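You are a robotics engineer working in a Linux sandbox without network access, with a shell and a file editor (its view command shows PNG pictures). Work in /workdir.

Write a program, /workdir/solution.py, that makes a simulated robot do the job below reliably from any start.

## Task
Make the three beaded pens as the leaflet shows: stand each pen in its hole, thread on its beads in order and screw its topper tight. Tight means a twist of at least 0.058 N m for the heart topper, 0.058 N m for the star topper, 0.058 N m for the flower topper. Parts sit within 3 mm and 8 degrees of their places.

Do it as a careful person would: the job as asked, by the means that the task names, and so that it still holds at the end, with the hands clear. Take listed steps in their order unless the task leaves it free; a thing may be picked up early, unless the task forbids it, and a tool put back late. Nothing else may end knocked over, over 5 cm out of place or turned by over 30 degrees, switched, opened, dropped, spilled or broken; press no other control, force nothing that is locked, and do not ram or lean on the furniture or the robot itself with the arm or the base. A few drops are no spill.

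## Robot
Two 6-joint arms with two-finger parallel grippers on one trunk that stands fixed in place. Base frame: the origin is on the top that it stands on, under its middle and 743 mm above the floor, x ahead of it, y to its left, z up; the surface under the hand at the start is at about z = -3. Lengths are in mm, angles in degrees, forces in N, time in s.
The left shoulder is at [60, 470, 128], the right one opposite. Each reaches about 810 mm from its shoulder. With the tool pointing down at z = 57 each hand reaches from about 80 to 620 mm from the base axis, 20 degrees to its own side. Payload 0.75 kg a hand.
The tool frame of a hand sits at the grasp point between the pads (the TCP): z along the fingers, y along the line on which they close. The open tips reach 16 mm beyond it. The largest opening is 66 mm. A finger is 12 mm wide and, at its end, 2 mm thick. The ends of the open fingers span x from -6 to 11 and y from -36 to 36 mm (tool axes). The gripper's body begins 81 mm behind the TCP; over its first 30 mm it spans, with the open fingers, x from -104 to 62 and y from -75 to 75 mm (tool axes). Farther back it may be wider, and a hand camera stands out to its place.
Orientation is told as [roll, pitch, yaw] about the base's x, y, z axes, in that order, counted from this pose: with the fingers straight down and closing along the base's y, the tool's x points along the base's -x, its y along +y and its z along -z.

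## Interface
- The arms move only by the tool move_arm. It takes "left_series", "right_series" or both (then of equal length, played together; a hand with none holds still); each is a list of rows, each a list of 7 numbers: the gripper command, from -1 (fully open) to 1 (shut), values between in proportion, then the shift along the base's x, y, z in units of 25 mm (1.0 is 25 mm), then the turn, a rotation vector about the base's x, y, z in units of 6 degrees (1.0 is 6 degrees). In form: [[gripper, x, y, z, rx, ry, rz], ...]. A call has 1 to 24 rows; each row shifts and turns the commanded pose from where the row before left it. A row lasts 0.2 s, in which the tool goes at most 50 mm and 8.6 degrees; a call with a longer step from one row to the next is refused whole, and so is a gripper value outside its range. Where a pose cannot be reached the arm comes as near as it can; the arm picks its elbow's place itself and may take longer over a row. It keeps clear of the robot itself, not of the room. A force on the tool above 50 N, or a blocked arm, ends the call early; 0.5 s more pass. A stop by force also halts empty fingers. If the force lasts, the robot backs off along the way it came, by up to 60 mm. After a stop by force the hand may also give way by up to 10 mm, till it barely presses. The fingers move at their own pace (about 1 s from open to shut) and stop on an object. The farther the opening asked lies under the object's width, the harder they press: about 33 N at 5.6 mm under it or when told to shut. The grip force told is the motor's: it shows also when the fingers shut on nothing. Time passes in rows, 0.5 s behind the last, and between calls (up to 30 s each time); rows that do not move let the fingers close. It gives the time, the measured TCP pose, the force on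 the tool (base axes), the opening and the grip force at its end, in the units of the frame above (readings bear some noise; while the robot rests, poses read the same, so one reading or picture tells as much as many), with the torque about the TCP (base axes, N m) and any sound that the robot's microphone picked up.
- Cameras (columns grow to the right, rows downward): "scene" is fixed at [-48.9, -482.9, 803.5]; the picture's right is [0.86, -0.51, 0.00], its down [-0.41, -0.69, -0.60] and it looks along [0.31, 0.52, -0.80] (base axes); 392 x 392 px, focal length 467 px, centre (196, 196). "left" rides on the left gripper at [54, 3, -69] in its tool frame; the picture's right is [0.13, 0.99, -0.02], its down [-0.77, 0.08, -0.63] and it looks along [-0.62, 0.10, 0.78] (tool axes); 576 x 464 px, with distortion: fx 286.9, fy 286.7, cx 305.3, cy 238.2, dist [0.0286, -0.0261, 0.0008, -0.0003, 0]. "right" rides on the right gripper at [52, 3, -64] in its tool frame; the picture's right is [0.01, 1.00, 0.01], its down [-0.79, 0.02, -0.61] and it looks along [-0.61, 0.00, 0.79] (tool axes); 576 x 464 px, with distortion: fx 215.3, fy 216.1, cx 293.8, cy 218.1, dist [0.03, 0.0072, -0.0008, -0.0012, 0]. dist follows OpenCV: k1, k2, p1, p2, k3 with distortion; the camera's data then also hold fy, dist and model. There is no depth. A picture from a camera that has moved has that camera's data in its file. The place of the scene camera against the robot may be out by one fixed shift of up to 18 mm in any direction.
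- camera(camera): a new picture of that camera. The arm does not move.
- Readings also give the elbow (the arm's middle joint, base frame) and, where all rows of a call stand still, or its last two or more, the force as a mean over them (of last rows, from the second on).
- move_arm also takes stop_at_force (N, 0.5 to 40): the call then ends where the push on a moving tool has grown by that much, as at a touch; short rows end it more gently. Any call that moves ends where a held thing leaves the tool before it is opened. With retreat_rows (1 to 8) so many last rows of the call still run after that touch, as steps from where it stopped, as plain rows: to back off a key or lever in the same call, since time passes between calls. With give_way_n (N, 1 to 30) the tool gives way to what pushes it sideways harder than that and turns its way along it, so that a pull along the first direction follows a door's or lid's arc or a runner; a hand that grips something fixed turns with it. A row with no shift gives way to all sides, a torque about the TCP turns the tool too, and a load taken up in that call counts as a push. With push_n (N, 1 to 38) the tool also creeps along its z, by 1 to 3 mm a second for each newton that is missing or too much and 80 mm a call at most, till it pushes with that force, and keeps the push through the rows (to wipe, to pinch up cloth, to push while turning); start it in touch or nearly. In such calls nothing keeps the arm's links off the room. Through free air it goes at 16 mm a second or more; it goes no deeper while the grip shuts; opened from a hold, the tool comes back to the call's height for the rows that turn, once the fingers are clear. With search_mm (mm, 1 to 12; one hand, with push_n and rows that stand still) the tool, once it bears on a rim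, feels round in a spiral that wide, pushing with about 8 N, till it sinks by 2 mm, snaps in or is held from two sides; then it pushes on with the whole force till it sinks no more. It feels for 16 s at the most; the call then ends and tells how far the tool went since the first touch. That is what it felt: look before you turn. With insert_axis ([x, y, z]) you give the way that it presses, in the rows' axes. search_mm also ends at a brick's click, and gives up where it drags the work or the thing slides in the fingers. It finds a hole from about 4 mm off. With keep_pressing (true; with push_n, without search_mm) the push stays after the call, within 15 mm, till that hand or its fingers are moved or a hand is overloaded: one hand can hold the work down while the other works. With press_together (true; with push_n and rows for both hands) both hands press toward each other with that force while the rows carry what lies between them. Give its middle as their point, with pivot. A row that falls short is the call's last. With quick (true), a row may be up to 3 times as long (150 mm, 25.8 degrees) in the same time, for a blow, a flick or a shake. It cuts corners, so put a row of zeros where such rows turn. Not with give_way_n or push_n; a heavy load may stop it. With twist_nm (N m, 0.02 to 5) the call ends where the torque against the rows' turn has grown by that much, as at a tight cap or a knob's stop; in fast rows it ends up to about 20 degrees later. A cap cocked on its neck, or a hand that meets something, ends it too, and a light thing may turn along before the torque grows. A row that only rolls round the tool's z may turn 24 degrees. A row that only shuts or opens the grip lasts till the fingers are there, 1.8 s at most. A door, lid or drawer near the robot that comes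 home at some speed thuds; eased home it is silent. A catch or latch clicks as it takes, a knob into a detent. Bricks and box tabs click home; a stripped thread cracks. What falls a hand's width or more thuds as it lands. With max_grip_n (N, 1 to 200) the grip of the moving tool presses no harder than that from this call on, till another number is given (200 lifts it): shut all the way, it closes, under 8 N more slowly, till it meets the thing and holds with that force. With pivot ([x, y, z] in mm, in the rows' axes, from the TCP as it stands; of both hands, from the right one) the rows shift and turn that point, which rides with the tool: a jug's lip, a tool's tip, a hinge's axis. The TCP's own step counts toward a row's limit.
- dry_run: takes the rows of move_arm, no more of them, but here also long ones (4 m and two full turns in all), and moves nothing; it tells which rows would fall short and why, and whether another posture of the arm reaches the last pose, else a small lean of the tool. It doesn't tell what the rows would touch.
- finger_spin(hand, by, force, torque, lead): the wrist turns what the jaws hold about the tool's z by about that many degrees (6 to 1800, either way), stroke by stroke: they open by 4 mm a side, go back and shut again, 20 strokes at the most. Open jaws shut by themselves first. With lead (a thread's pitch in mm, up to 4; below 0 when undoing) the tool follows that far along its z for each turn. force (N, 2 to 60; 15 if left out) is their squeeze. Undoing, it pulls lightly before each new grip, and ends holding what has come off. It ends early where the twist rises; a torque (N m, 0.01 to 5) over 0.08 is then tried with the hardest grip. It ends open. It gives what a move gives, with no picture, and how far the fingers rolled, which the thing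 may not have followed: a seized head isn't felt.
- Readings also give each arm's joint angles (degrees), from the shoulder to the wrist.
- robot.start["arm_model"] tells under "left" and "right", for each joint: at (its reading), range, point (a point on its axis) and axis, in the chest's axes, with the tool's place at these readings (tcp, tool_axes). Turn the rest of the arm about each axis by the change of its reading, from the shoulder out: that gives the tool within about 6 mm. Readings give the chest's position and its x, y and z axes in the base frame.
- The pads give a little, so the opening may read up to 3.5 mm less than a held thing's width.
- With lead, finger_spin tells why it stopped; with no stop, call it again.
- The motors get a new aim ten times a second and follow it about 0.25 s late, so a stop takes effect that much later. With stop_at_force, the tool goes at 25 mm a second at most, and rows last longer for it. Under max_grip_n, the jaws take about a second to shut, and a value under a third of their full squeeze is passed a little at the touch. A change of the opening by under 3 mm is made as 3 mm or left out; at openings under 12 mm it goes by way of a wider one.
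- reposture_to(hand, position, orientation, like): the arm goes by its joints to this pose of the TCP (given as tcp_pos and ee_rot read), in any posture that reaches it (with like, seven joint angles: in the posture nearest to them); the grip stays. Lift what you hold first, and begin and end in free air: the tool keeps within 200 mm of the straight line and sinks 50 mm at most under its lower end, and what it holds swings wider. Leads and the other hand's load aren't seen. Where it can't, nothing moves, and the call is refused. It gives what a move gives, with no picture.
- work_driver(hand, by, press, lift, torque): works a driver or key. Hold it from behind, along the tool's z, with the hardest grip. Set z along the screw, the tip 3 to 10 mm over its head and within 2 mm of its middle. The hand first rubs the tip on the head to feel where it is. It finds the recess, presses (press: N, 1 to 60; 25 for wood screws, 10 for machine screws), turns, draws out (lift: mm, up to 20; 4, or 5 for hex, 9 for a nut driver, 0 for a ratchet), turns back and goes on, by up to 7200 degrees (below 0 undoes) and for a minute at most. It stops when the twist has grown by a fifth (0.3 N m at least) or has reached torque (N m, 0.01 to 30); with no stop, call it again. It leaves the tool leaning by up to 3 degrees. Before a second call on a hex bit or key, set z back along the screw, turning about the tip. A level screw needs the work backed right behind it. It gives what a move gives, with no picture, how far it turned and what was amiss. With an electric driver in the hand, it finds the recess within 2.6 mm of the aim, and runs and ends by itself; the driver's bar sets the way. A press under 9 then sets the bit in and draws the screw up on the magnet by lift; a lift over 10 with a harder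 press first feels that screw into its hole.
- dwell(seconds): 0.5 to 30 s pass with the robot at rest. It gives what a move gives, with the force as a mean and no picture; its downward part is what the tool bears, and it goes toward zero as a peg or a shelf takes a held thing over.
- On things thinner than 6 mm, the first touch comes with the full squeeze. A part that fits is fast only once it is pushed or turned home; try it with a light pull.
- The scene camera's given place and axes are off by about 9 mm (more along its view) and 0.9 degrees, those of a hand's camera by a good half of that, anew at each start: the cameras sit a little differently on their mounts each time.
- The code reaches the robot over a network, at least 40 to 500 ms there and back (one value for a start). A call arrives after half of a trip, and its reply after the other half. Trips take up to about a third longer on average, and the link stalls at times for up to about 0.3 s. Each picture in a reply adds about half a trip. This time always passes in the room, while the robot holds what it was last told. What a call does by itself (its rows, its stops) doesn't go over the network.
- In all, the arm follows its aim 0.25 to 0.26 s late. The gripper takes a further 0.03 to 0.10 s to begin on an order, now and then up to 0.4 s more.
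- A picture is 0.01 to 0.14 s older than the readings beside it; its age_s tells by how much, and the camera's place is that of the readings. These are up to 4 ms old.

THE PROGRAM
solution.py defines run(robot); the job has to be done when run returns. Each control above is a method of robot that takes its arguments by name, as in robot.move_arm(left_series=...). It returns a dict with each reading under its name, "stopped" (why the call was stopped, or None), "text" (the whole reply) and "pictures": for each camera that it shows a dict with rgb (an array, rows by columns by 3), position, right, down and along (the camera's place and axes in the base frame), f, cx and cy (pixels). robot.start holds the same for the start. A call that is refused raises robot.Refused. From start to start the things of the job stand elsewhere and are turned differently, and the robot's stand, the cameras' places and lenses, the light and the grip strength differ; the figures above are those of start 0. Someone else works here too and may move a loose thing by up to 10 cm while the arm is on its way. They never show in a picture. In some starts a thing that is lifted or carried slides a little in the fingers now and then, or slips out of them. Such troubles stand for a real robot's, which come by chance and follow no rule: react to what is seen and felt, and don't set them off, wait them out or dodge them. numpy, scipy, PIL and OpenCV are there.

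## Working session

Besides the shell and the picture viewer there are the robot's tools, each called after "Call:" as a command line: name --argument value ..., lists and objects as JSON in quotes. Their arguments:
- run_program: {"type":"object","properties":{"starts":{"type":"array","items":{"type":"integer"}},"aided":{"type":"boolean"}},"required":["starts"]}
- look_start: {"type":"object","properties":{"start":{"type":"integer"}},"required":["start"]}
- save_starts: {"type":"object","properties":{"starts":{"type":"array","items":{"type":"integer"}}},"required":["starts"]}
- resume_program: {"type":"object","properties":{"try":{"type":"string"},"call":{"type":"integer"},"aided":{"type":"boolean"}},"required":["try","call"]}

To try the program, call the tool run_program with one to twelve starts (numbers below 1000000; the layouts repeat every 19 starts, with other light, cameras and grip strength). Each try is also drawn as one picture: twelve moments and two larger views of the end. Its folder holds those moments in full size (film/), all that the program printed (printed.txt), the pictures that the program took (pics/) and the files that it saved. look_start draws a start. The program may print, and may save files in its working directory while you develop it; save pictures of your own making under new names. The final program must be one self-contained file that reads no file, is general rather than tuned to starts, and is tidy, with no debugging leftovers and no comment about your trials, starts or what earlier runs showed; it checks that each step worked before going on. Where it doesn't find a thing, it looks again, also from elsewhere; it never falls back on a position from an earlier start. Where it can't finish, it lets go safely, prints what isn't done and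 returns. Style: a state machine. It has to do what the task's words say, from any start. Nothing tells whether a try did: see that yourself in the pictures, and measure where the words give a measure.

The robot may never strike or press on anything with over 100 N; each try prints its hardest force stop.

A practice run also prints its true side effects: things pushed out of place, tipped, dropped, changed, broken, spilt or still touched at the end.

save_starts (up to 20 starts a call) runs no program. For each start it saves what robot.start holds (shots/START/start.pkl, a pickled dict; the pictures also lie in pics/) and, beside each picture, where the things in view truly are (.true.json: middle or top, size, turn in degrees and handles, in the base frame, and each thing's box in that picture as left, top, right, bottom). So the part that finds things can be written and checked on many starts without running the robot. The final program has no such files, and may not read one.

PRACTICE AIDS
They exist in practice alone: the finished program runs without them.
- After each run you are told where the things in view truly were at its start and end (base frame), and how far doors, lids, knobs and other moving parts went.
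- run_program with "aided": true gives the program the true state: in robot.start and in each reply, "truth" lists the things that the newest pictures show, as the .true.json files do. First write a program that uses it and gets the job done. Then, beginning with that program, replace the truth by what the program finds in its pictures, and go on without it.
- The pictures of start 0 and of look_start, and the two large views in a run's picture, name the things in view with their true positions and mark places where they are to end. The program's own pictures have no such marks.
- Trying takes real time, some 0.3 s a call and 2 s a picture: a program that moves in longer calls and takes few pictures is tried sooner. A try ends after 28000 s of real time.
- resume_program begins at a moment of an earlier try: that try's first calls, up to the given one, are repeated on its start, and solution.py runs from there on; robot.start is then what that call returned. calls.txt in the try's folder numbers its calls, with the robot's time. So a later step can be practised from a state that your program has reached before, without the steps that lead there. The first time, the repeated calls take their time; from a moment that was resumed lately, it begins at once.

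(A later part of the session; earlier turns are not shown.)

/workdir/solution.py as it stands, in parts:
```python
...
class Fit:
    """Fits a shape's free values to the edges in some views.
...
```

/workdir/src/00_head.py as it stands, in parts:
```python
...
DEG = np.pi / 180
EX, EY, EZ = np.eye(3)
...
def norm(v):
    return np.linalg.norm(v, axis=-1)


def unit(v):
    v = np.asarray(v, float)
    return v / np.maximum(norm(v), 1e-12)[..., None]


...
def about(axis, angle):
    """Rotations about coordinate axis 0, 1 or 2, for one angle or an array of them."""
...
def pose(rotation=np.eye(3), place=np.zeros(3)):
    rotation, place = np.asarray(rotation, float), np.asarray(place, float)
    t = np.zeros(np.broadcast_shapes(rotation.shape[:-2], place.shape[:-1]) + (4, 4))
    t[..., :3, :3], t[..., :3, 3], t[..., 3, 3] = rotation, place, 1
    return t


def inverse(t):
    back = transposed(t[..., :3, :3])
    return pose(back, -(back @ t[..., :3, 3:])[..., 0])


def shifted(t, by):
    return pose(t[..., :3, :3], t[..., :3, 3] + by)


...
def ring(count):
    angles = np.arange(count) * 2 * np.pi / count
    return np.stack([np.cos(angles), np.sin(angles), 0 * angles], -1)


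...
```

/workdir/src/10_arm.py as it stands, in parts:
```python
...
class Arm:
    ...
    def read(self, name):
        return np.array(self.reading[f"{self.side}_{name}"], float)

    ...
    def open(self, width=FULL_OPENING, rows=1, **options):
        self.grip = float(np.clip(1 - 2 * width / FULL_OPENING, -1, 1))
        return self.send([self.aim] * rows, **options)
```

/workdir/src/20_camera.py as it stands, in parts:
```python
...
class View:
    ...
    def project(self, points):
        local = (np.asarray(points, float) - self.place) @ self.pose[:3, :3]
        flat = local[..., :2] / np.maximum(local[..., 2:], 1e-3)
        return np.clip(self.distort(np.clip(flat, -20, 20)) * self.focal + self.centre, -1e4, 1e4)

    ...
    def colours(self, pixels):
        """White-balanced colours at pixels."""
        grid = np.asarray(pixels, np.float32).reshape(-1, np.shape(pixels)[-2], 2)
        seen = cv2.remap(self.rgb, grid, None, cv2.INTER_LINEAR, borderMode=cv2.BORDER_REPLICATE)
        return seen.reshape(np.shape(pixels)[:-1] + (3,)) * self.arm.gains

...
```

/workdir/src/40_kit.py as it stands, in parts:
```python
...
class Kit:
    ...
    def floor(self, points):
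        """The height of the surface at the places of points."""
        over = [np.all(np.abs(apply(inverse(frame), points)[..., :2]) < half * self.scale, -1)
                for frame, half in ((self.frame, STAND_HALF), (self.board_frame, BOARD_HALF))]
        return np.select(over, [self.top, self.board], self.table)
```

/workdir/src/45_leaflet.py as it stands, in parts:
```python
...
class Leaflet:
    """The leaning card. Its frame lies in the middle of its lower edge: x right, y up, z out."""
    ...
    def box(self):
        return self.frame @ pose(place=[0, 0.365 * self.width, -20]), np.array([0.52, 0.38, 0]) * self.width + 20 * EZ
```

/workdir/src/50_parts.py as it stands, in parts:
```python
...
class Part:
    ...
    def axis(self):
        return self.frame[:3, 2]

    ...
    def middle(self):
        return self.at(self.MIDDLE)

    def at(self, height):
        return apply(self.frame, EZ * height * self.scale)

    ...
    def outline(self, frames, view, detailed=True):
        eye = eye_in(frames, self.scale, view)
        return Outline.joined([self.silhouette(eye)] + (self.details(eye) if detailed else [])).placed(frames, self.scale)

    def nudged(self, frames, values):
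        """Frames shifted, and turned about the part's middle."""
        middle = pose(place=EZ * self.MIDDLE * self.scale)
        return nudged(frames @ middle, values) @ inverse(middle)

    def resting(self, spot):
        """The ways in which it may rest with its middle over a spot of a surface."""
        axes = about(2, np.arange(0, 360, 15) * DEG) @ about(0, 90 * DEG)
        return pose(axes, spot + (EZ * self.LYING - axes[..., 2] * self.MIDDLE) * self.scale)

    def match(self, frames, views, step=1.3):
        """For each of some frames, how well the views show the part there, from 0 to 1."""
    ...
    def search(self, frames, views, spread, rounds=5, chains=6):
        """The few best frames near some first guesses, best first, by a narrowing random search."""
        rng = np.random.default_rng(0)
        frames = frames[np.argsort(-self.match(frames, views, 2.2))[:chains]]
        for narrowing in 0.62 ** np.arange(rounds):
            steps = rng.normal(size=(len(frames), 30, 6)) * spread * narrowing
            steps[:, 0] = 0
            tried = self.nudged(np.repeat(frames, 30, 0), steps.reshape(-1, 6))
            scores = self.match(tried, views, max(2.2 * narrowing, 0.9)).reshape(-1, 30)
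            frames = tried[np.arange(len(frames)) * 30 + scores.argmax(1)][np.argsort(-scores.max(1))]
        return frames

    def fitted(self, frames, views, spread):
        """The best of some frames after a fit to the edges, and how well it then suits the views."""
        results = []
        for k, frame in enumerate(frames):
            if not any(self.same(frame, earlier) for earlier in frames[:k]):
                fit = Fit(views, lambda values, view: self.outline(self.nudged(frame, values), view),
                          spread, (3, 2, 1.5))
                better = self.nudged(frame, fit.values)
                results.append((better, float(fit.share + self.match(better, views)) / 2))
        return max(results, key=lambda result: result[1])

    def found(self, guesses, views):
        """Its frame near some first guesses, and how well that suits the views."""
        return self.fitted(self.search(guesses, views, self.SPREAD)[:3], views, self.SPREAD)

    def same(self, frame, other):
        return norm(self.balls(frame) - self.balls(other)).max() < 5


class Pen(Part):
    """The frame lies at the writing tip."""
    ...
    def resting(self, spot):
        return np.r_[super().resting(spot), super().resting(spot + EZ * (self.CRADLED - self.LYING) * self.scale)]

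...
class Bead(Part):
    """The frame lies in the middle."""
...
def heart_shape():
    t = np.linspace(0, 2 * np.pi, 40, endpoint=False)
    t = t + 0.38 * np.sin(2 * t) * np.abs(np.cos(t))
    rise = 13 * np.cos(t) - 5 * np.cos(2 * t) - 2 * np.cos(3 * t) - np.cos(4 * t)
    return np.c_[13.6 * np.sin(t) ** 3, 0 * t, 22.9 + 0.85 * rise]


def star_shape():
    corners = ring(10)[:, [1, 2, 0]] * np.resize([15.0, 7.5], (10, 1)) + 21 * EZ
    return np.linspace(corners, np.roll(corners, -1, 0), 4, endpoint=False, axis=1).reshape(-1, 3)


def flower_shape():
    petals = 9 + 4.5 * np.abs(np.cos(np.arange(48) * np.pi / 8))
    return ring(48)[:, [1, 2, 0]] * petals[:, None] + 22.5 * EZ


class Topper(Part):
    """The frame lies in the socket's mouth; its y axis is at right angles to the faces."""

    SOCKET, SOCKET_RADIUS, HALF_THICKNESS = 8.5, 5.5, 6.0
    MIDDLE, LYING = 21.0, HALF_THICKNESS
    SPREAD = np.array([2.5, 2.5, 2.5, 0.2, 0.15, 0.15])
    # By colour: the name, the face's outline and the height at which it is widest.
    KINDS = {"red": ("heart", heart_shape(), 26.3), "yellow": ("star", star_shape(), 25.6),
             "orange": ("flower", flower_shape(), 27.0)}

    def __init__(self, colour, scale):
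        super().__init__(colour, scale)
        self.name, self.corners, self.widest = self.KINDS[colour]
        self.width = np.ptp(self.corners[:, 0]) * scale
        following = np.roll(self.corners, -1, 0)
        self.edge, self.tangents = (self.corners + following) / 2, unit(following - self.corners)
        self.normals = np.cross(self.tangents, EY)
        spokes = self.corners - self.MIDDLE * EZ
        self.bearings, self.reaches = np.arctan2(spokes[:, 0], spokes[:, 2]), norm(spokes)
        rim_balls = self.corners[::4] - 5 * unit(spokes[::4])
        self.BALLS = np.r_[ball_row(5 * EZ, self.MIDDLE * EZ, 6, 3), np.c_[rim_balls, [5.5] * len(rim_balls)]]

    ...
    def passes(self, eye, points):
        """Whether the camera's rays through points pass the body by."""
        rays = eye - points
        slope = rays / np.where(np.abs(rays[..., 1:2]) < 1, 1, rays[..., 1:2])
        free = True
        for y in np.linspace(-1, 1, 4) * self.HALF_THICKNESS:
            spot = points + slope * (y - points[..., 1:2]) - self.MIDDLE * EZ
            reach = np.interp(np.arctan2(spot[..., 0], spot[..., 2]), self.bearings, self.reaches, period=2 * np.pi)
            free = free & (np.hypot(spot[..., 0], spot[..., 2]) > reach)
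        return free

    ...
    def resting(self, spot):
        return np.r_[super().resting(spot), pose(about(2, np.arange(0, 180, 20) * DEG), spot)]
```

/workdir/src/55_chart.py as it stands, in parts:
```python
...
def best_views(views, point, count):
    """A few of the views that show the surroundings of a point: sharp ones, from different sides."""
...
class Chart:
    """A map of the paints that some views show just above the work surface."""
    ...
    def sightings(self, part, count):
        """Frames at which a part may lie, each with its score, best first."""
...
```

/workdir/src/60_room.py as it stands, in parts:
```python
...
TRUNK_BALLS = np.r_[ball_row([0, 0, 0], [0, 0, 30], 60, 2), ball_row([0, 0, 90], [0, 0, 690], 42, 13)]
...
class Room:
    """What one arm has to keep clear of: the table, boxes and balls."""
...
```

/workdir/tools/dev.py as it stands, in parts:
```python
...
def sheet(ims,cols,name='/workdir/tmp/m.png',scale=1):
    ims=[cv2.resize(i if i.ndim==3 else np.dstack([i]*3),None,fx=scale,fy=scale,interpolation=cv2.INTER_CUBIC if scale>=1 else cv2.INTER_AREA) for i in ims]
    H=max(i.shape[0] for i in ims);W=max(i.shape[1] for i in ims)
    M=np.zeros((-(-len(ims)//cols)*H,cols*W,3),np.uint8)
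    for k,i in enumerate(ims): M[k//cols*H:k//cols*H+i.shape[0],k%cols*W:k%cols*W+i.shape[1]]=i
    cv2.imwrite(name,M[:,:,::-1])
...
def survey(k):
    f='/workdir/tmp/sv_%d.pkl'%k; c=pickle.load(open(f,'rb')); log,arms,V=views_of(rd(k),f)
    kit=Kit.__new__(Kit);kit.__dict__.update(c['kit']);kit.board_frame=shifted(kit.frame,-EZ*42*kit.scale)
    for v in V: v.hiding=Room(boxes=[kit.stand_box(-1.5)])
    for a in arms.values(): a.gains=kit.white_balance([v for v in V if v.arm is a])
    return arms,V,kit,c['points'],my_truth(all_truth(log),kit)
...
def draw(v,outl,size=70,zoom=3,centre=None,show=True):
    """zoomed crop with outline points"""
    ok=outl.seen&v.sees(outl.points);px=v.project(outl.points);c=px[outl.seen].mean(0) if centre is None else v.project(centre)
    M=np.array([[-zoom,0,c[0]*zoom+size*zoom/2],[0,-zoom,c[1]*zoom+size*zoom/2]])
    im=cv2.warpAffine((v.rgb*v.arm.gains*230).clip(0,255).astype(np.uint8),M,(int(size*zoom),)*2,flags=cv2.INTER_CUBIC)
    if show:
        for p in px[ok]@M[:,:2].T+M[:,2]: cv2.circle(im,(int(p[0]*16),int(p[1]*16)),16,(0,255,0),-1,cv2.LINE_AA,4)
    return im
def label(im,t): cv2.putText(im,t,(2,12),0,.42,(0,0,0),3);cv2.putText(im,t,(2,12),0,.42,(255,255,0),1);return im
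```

View /workdir/tmp/m.png

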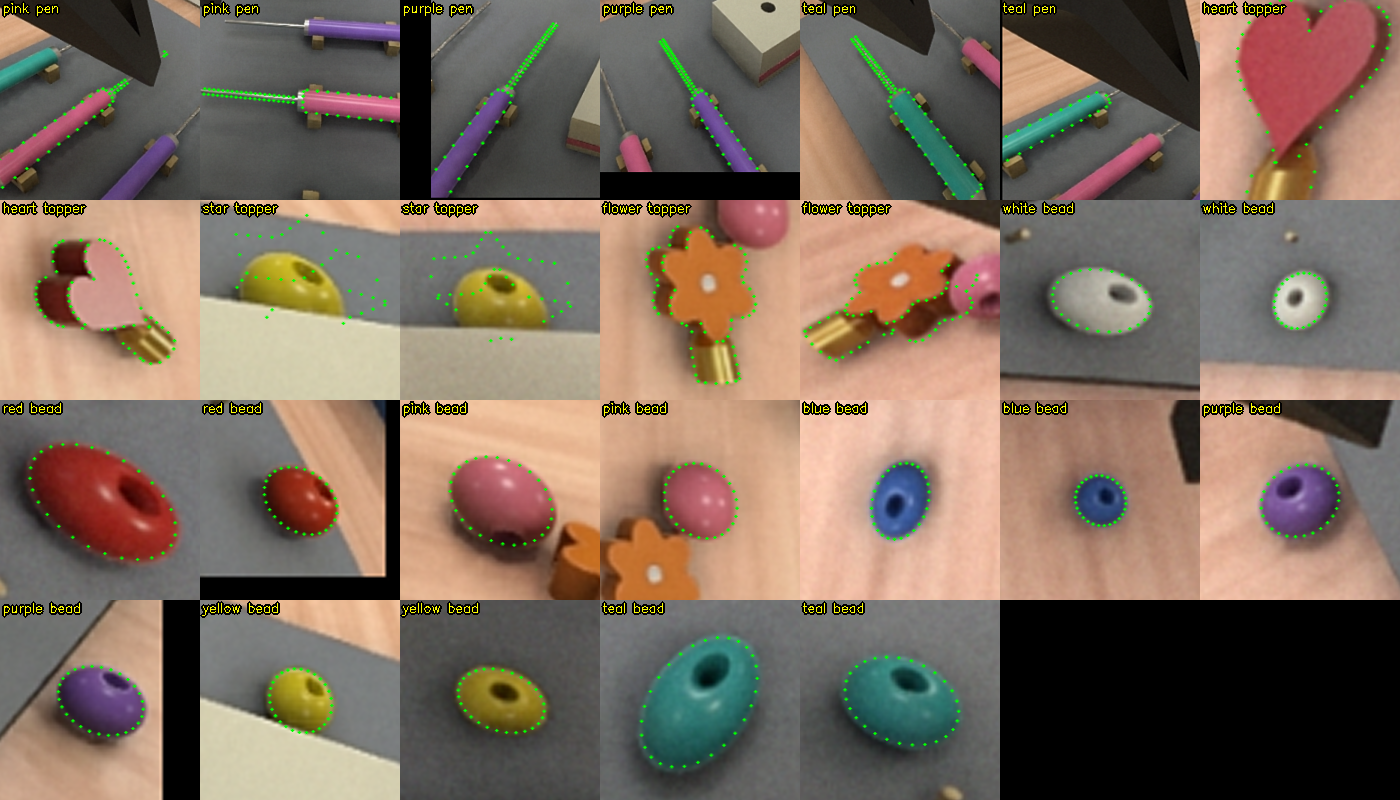

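```bash
cd /workdir && cat > tmp/a.py <<'EOF'
exec(open('/workdir/tools/dev.py').read())
ims=[]
for k in (0,1,3):
    arms,V,kit,P,T=survey(k)
    t=[t for t in T if t['name']=='star topper'][0]; print(t)
    p=Topper('yellow',kit.scale); R=about(2,t['yaw']*DEG)@about(0,90*DEG); p.frame=pose(R,t['centre']-R[:,2]*18*kit.scale)
    vs=best_views(V,p.middle,5)
    print(p.match(p.frame,vs)); f,s=p.fitted([p.frame],vs,p.SPREAD); print(s,p.match(f,vs),(inverse(p.frame)@f)[:3,3]);p.frame=f
    for v in vs: ims.append(draw(v,p.outline(p.frame,v),70,4)); print(hsv(v.colours(v.project(p.middle[None]+[0,0,6]))).ravel())
sheet(ims,5)
EOF
python3 tmp/a.py
```

```text
{'name': 'star topper', 'centre': array([165.37,  50.86,   5.23]), 'size': [30.0, 13.0, 38.0], 'yaw': -112.0, 'tilt': 90, 'foot_top_z': [-3.0, 10.0]}
0.6911770991489212
0.7291716235070349 0.7093590889749768 [-0.04 -0.79  0.23]
[49.36  0.79  0.81]
[48.31  0.35  0.9 ]
[45.25  0.76  0.92]
[49.13  0.78  0.81]
[44.62  0.77  0.86]
{'name': 'star topper', 'centre': array([78.28, 30.68,  3.08]), 'size': [27.0, 11.0, 34.0], 'yaw': -166.0, 'tilt': 90, 'foot_top_z': [-3.0, 9.0]}
0.5437516222350672
0.6893480022748312 0.5518082777659099 [ 0.17 -0.06  0.58]
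[45.16  0.73  0.86]
[44.79  0.75  0.99]
[45.1   0.78  0.97]
[48.86  0.82  0.89]
[44.53  0.74  0.94]
{'name': 'star topper', 'centre': array([228.41, 110.87,  16.55]), 'size': [30.0, 12.0, 37.0], 'yaw': -158.0, 'tilt': 90, 'foot_top_z': [8.0, 20.0]}
0.6181649304772838
0.5801660353090705 0.5954876411251906 [ 0.07 -1.1   0.24]
[48.29  0.69  0.82]
[50.3   0.74  0.86]
[46.6   0.47  0.9 ]
[48.75  0.72  0.84]
[47.79  0.57  0.8 ]
```

View /workdir/tmp/m.png

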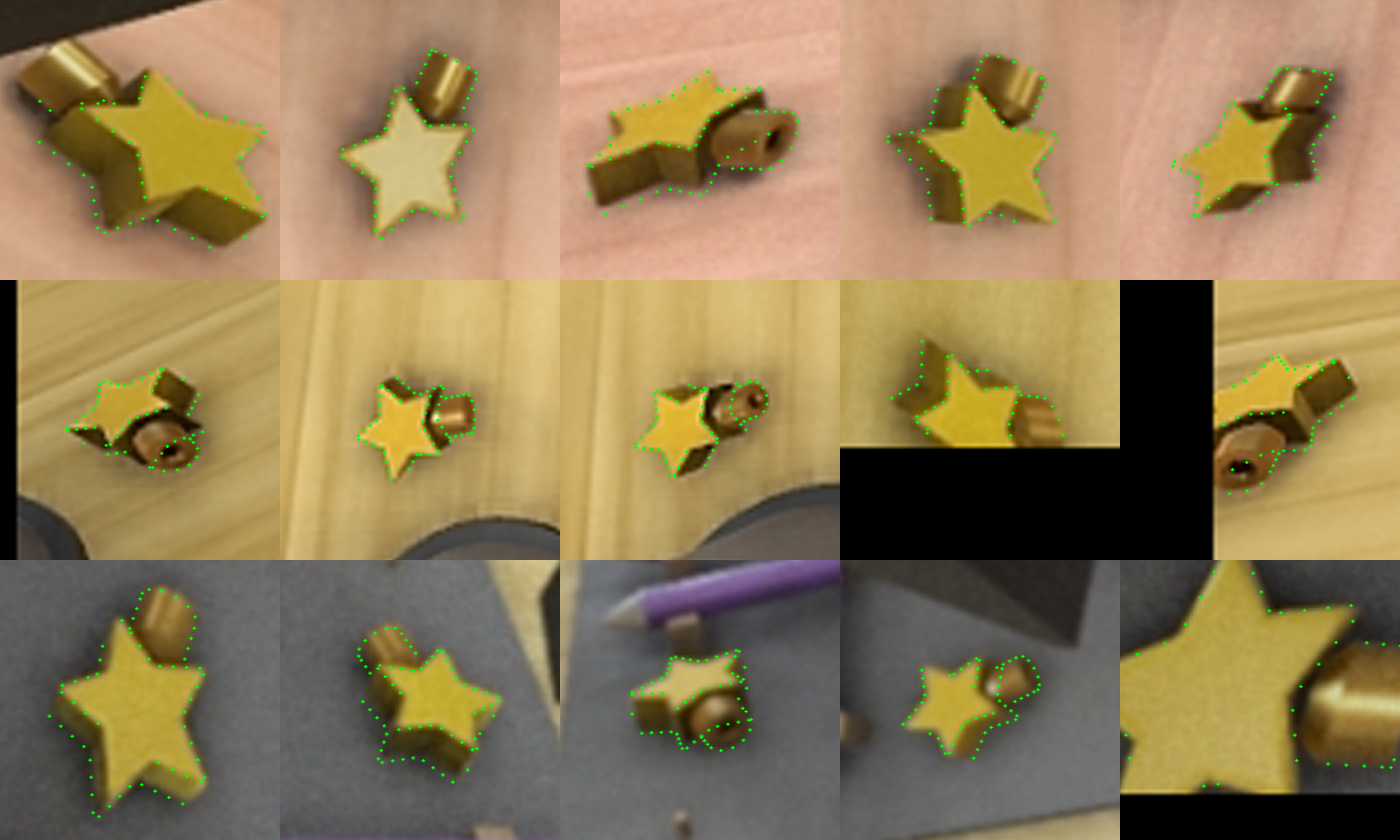

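```bash
cd /workdir && cat > tmp/a.py <<'EOF'
exec(open('/workdir/tools/dev.py').read())
res={}
for k in range(0,19,2):
    arms,V,kit,P,T=survey(k)
    for col in('red','yellow','orange'):
        p=Topper(col,kit.scale); tt=[t for t in T if t['name']==str(p)]
        if not tt or abs(tt[0]['tilt']-90)>3: continue
        t=tt[0]
        R=about(2,t['yaw']*DEG)@about(0,90*DEG); p.frame=pose(R,t['centre']-R[:,2]*17.5*kit.scale)
        vs=best_views(V,p.middle,10)
        if len(vs)<4: continue
        f,s=p.fitted([p.frame],vs,p.SPREAD); base=Topper.KINDS[col]
        def ol(x,v):
            c=base[1]-21*EZ; r=norm(c)[:,None]
            c=c*[1+x[6]/14,1,1+x[7]/14]+unit(c)*x[8]*(14-r)/7+(21+x[9])*EZ
            Topper.KINDS[col]=(base[0],c,base[2]); q=Topper(col,kit.scale); Topper.KINDS[col]=base
            q.HALF_THICKNESS=6+x[10]; q.SOCKET_RADIUS=5.5+x[11]
            return q.outline(q.nudged(f,x),v)
        ft=Fit(vs,ol,np.r_[p.SPREAD,[1]*6],(2,1.5,1.5))
        f2=p.nudged(f,ft.values); p.frame=f2
        res.setdefault(col,[]).append(np.r_[ft.values[6:],ft.share,(p.middle[2]-kit.floor(p.middle))/kit.scale,np.array(t['size'])/kit.scale])
for c,r in res.items(): print(c,len(r),np.median(r,0),np.std(r,0))
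EOF
python3 tmp/a.py
```

```text
red 10 [-0.14  0.09  0.17 -0.13 -0.25 -0.45  0.68  6.05 27.13 12.13 32.99] [0.1  0.12 0.11 0.13 0.1  0.18 0.07 0.22 0.3  0.33 0.27]
yellow 9 [-0.37 -0.27  0.11 -0.07 -0.72 -0.12  0.83  5.93 28.61 12.02 35.83] [0.12 0.08 0.06 0.1  0.1  0.1  0.05 0.24 0.24 0.31 0.2 ]
orange 8 [-0.28 -0.23 -0.03  0.04 -0.69 -0.17  0.82  5.96 24.49 12.25 36.05] [0.1  0.1  0.14 0.1  0.08 0.16 0.04 0.25 0.3  0.26 0.24]
```

```bash
cd /workdir && python3 - <<'EOF'
p='/workdir/src/50_parts.py'; s=open(p).read()
s=s.replace('''        frames = frames[np.argsort(-self.match(frames, views, 2.2))[:chains]]
''','''        frames = self.distinct(frames[np.argsort(-self.match(frames, views, 2.2))], chains)
''')
s=s.replace('''        for k, frame in enumerate(frames):
            if not any(self.same(frame, earlier) for earlier in frames[:k]):
                fit = Fit(views, lambda values, view: self.outline(self.nudged(frame, values), view),
                          spread, (3, 2, 1.5))
                better = self.nudged(frame, fit.values)
                results.append((better, float(fit.share + self.match(better, views)) / 2))
''','''        for frame in frames:
            fit = Fit(views, lambda values, view: self.outline(self.nudged(frame, values), view), spread, (3, 2, 1.5))
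            better = self.nudged(frame, fit.values)
            results.append((better, float(fit.share + self.match(better, views)) / 2))
''')
s=s.replace('''self.fitted(self.search(guesses, views, self.SPREAD)[:3], views, self.SPREAD)''','''self.fitted(self.distinct(self.search(guesses, views, self.SPREAD), 3), views, self.SPREAD)''')
s=s.replace('''    def same(self, frame, other):
        return norm(self.balls(frame) - self.balls(other)).max() < 5
''','''    def distinct(self, frames, count):
        """The first few frames that differ clearly from each other."""
        balls, chosen, left = self.balls(frames), [], np.arange(len(frames))
        while len(left) and len(chosen) < count:
            chosen.append(left[0])
            left = left[norm(balls[left] - balls[left[0]]).max(-1) > 6]
        return frames[chosen]
''')
s=s.replace('''    SOCKET, SOCKET_RADIUS, HALF_THICKNESS = 8.5, 5.5, 6.0
    MIDDLE, LYING = 21.0, HALF_THICKNESS
''','''    SOCKET, SOCKET_RADIUS = 8.5, 5.4
    MIDDLE, LYING = 21.0, 6.0
''')
s=s.replace('''    # By colour: the name, the face's outline and the height at which it is widest.
    KINDS = {"red": ("heart", heart_shape(), 26.3), "yellow": ("star", star_shape(), 25.6),
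             "orange": ("flower", flower_shape(), 27.0)}
''','''    # By colour: the name, the face's outline, the height at which it is widest and half its thickness.
    KINDS = {"red": ("heart", heart_shape(), 26.3, 5.85), "yellow": ("star", star_shape(), 25.6, 5.4),
             "orange": ("flower", flower_shape(), 27.0, 5.4)}
''')
s=s.replace("self.name, self.corners, self.widest = ","self.name, self.corners, self.widest, self.half_thickness = ").replace("self.HALF_THICKNESS","self.half_thickness")
s=s.replace("np.resize([15.0, 7.5]","np.resize([14.8, 7.5]").replace("petals = 9 + 4.5","petals = 8.9 + 4.45")
s=s.replace('''        return np.r_[super().resting(spot), pose(about(2, np.arange(0, 180, 20) * DEG), spot)]
''','''        frames = np.r_[super().resting(spot), pose(about(2, np.arange(0, 180, 20) * DEG), spot)]
        return np.concatenate([shifted(frames, step) for step in [np.zeros(3), *(3.5 * ring(6))]])
''')
open(p,'w').write(s)
EOF
cat > tools/t_find.py <<'EOF'
exec(open('/workdir/tools/dev.py').read())
COL={'heart':'red','star':'yellow','flower':'orange'}
ims=[]
for k in map(int,sys.argv[2:]):
    arms,V,kit,P,T=survey(k); t0=time.time()
    lf=Leaflet(P,kit); room=Room(boxes=[lf.box()],balls=[TRUNK_BALLS])
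    ch=Chart(kit,room,V); t1=time.time(); out=[]
    for part in [Pen(c,kit.scale) for c in('pink','purple','teal')]+[Topper(c,kit.scale) for c in COL.values()]+[Bead(c,kit.scale) for c in('white','red','pink','blue','purple','yellow','teal')]:
        S=ch.sightings(part,8 if part.colour=='white' else 3)
        tr=[t for t in T if t['name']==str(part)]
        good=[0]*len(tr);bad=0
        for f,sc in S:
            part.frame=f; c=part.at({'Pen':71.25,'Bead':0,'Topper':17}[type(part).__name__])
            D=[norm(c-t['centre']) for t in tr]+[999]; i=int(np.argmin(D))
            ok=D[i]<5 and (isinstance(part,Bead) or tr[i]['tilt']<20 or abs((np.degrees(np.arctan2(part.axis[1],part.axis[0]))+(270 if isinstance(part,Pen) else 90)-tr[i]['yaw']+180)%360-180)<8)
            if ok: good[i]=max(good[i],sc)
            else: bad=max(bad,sc)
        o='%s%s %s/%.0f'%(part.colour[:2],type(part).__name__[0],','.join('%.0f'%(100*g) for g in good),100*bad)
        if min(good+[1])<max(bad+.15,.55):
            o='**'+o; t=tr[int(np.argmin(good))]; part.frame=S[0][0] if S else pose()
            for v in best_views(V,t['centre'],3): ims.append(label(draw(v,part.outline(part.frame,v),*((200,1) if isinstance(part,Pen) else (66.7,3)),centre=t['centre']),'%d %s'%(k,part)))
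        out.append(o)
    print(k,'%.0fs'%(time.time()-t1),' '.join(out),flush=True)
if ims: sheet(ims[:54],9,sys.argv[1],0.85)
EOF
(python3 tools/t_find.py tmp/m.png 0 1 2 3 4 5 6 7 8 9 > tmp/p1.txt 2>&1 & python3 tools/t_find.py tmp/m2.png 10 11 12 13 14 15 16 17 18 > tmp/p2.txt 2>&1; wait); cat tmp/p1.txt tmp/p2.txt
```

```text
0 8s piP 81/15 puP 79/22 teP 79/24 reT 67/27 **yeT 0/42 orT 76/23 whB 87,83,77/40 reB 96/34 piB 73/26 blB 72/39 puB 79/24 yeB 93/32 teB 93/25
1 9s piP 82/22 puP 79/23 teP 82/17 reT 59/40 **yeT 0/38 orT 69/32 whB 94,85,87/37 reB 87/30 piB 94/25 blB 87/51 puB 85/27 yeB 89/18 teB 90/24
2 9s piP 79/25 puP 79/26 teP 82/33 reT 58/27 yeT 72/37 orT 75/56 whB 88,82,83/43 reB 76/32 piB 96/24 blB 95/53 puB 81/28 yeB 80/42 teB 90/21
3 8s piP 83/20 puP 87/20 teP 78/26 reT 62/29 yeT 63/43 orT 77/24 whB 85,87,77/38 reB 89/28 piB 84/32 blB 87/43 puB 77/22 yeB 69/42 teB 93/33
4 8s piP 76/34 puP 86/17 teP 62/17 reT 76/31 yeT 84/43 orT 73/29 whB 68,84,88/43 reB 93/40 piB 99/29 blB 96/44 puB 89/26 yeB 93/51 teB 92/30
5 8s piP 61/18 puP 77/16 teP 65/30 reT 70/31 yeT 74/40 orT 77/31 whB 94,89,92/56 reB 90/37 piB 88/25 blB 96/47 puB 71/28 yeB 75/40 teB 88/40
6 8s piP 81/20 puP 81/19 teP 77/21 reT 61/31 yeT 81/43 orT 81/25 whB 79,84,84/64 reB 94/30 piB 81/31 blB 94/52 puB 89/31 yeB 79/41 teB 98/28
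7 8s piP 81/22 puP 86/19 teP 81/16 reT 87/34 yeT 81/33 orT 78/27 whB 84,79,81/37 reB 87/54 piB 92/30 blB 94/41 puB 87/21 yeB 93/44 teB 90/22
8 9s **piP 79/67 puP 80/18 **teP 80/80 reT 63/33 yeT 85/34 orT 83/38 whB 69,79,75/44 reB 81/35 piB 71/22 blB 91/43 puB 82/23 yeB 94/43 teB 89/34
9 8s piP 80/16 puP 85/20 teP 80/20 reT 83/29 **yeT 0/46 orT 90/45 whB 73,82,73/29 reB 91/47 piB 81/25 blB 89/39 puB 87/27 yeB 91/45 teB 93/34
10 8s **piP 0/67 **puP 0/66 **teP 71/66 reT 87/31 yeT 81/43 orT 75/21 **whB 63,0,81/45 reB 91/39 piB 90/30 blB 91/44 puB 87/24 yeB 95/46 teB 95/26
11 9s piP 78/18 **puP 79/80 teP 80/22 reT 82/32 yeT 80/44 orT 82/24 whB 83,79,89/38 reB 95/48 piB 94/32 blB 94/56 puB 95/28 yeB 87/50 teB 98/29
12 8s piP 79/18 puP 79/23 teP 73/13 reT 80/32 **yeT 0/33 orT 74/46 whB 81,71,87/29 reB 96/42 piB 92/34 blB 97/45 puB 86/21 yeB 88/11 teB 91/26
13 9s piP 76/22 puP 72/21 teP 80/25 reT 72/37 **yeT 0/20 orT 81/29 whB 84,84,92/43 reB 95/38 piB 92/27 blB 77/35 puB 82/27 **yeB 0/14 teB 70/25
14 8s piP 74/18 puP 79/19 teP 68/24 reT 72/32 yeT 73/18 orT 82/25 whB 71,86,76/50 reB 98/36 piB 91/22 blB 89/39 puB 88/22 **yeB 0/40 teB 87/32
15 9s piP 80/33 puP 79/18 teP 68/21 reT 75/31 yeT 78/37 orT 72/32 **whB 88,83,0/45 reB 94/41 piB 86/28 blB 96/34 puB 87/25 yeB 90/46 teB 96/24
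16 8s piP 71/22 puP 81/19 teP 75/26 reT 70/27 yeT 79/37 orT 85/29 whB 86,88,80/38 reB 90/34 piB 91/30 blB 88/56 puB 97/29 yeB 75/45 teB 78/27
17 8s piP 91/35 puP 83/16 teP 83/18 reT 63/36 yeT 73/35 orT 78/28 whB 87,79,82/57 reB 98/42 piB 84/32 blB 94/50 puB 87/26 yeB 93/43 teB 99/27
18 8s piP 84/23 puP 81/27 teP 85/23 reT 59/32 yeT 76/32 **orT 0/68 whB 91,80,79/41 reB 85/36 piB 88/34 blB 89/40 puB 85/27 yeB 89/36 teB 87/24
```

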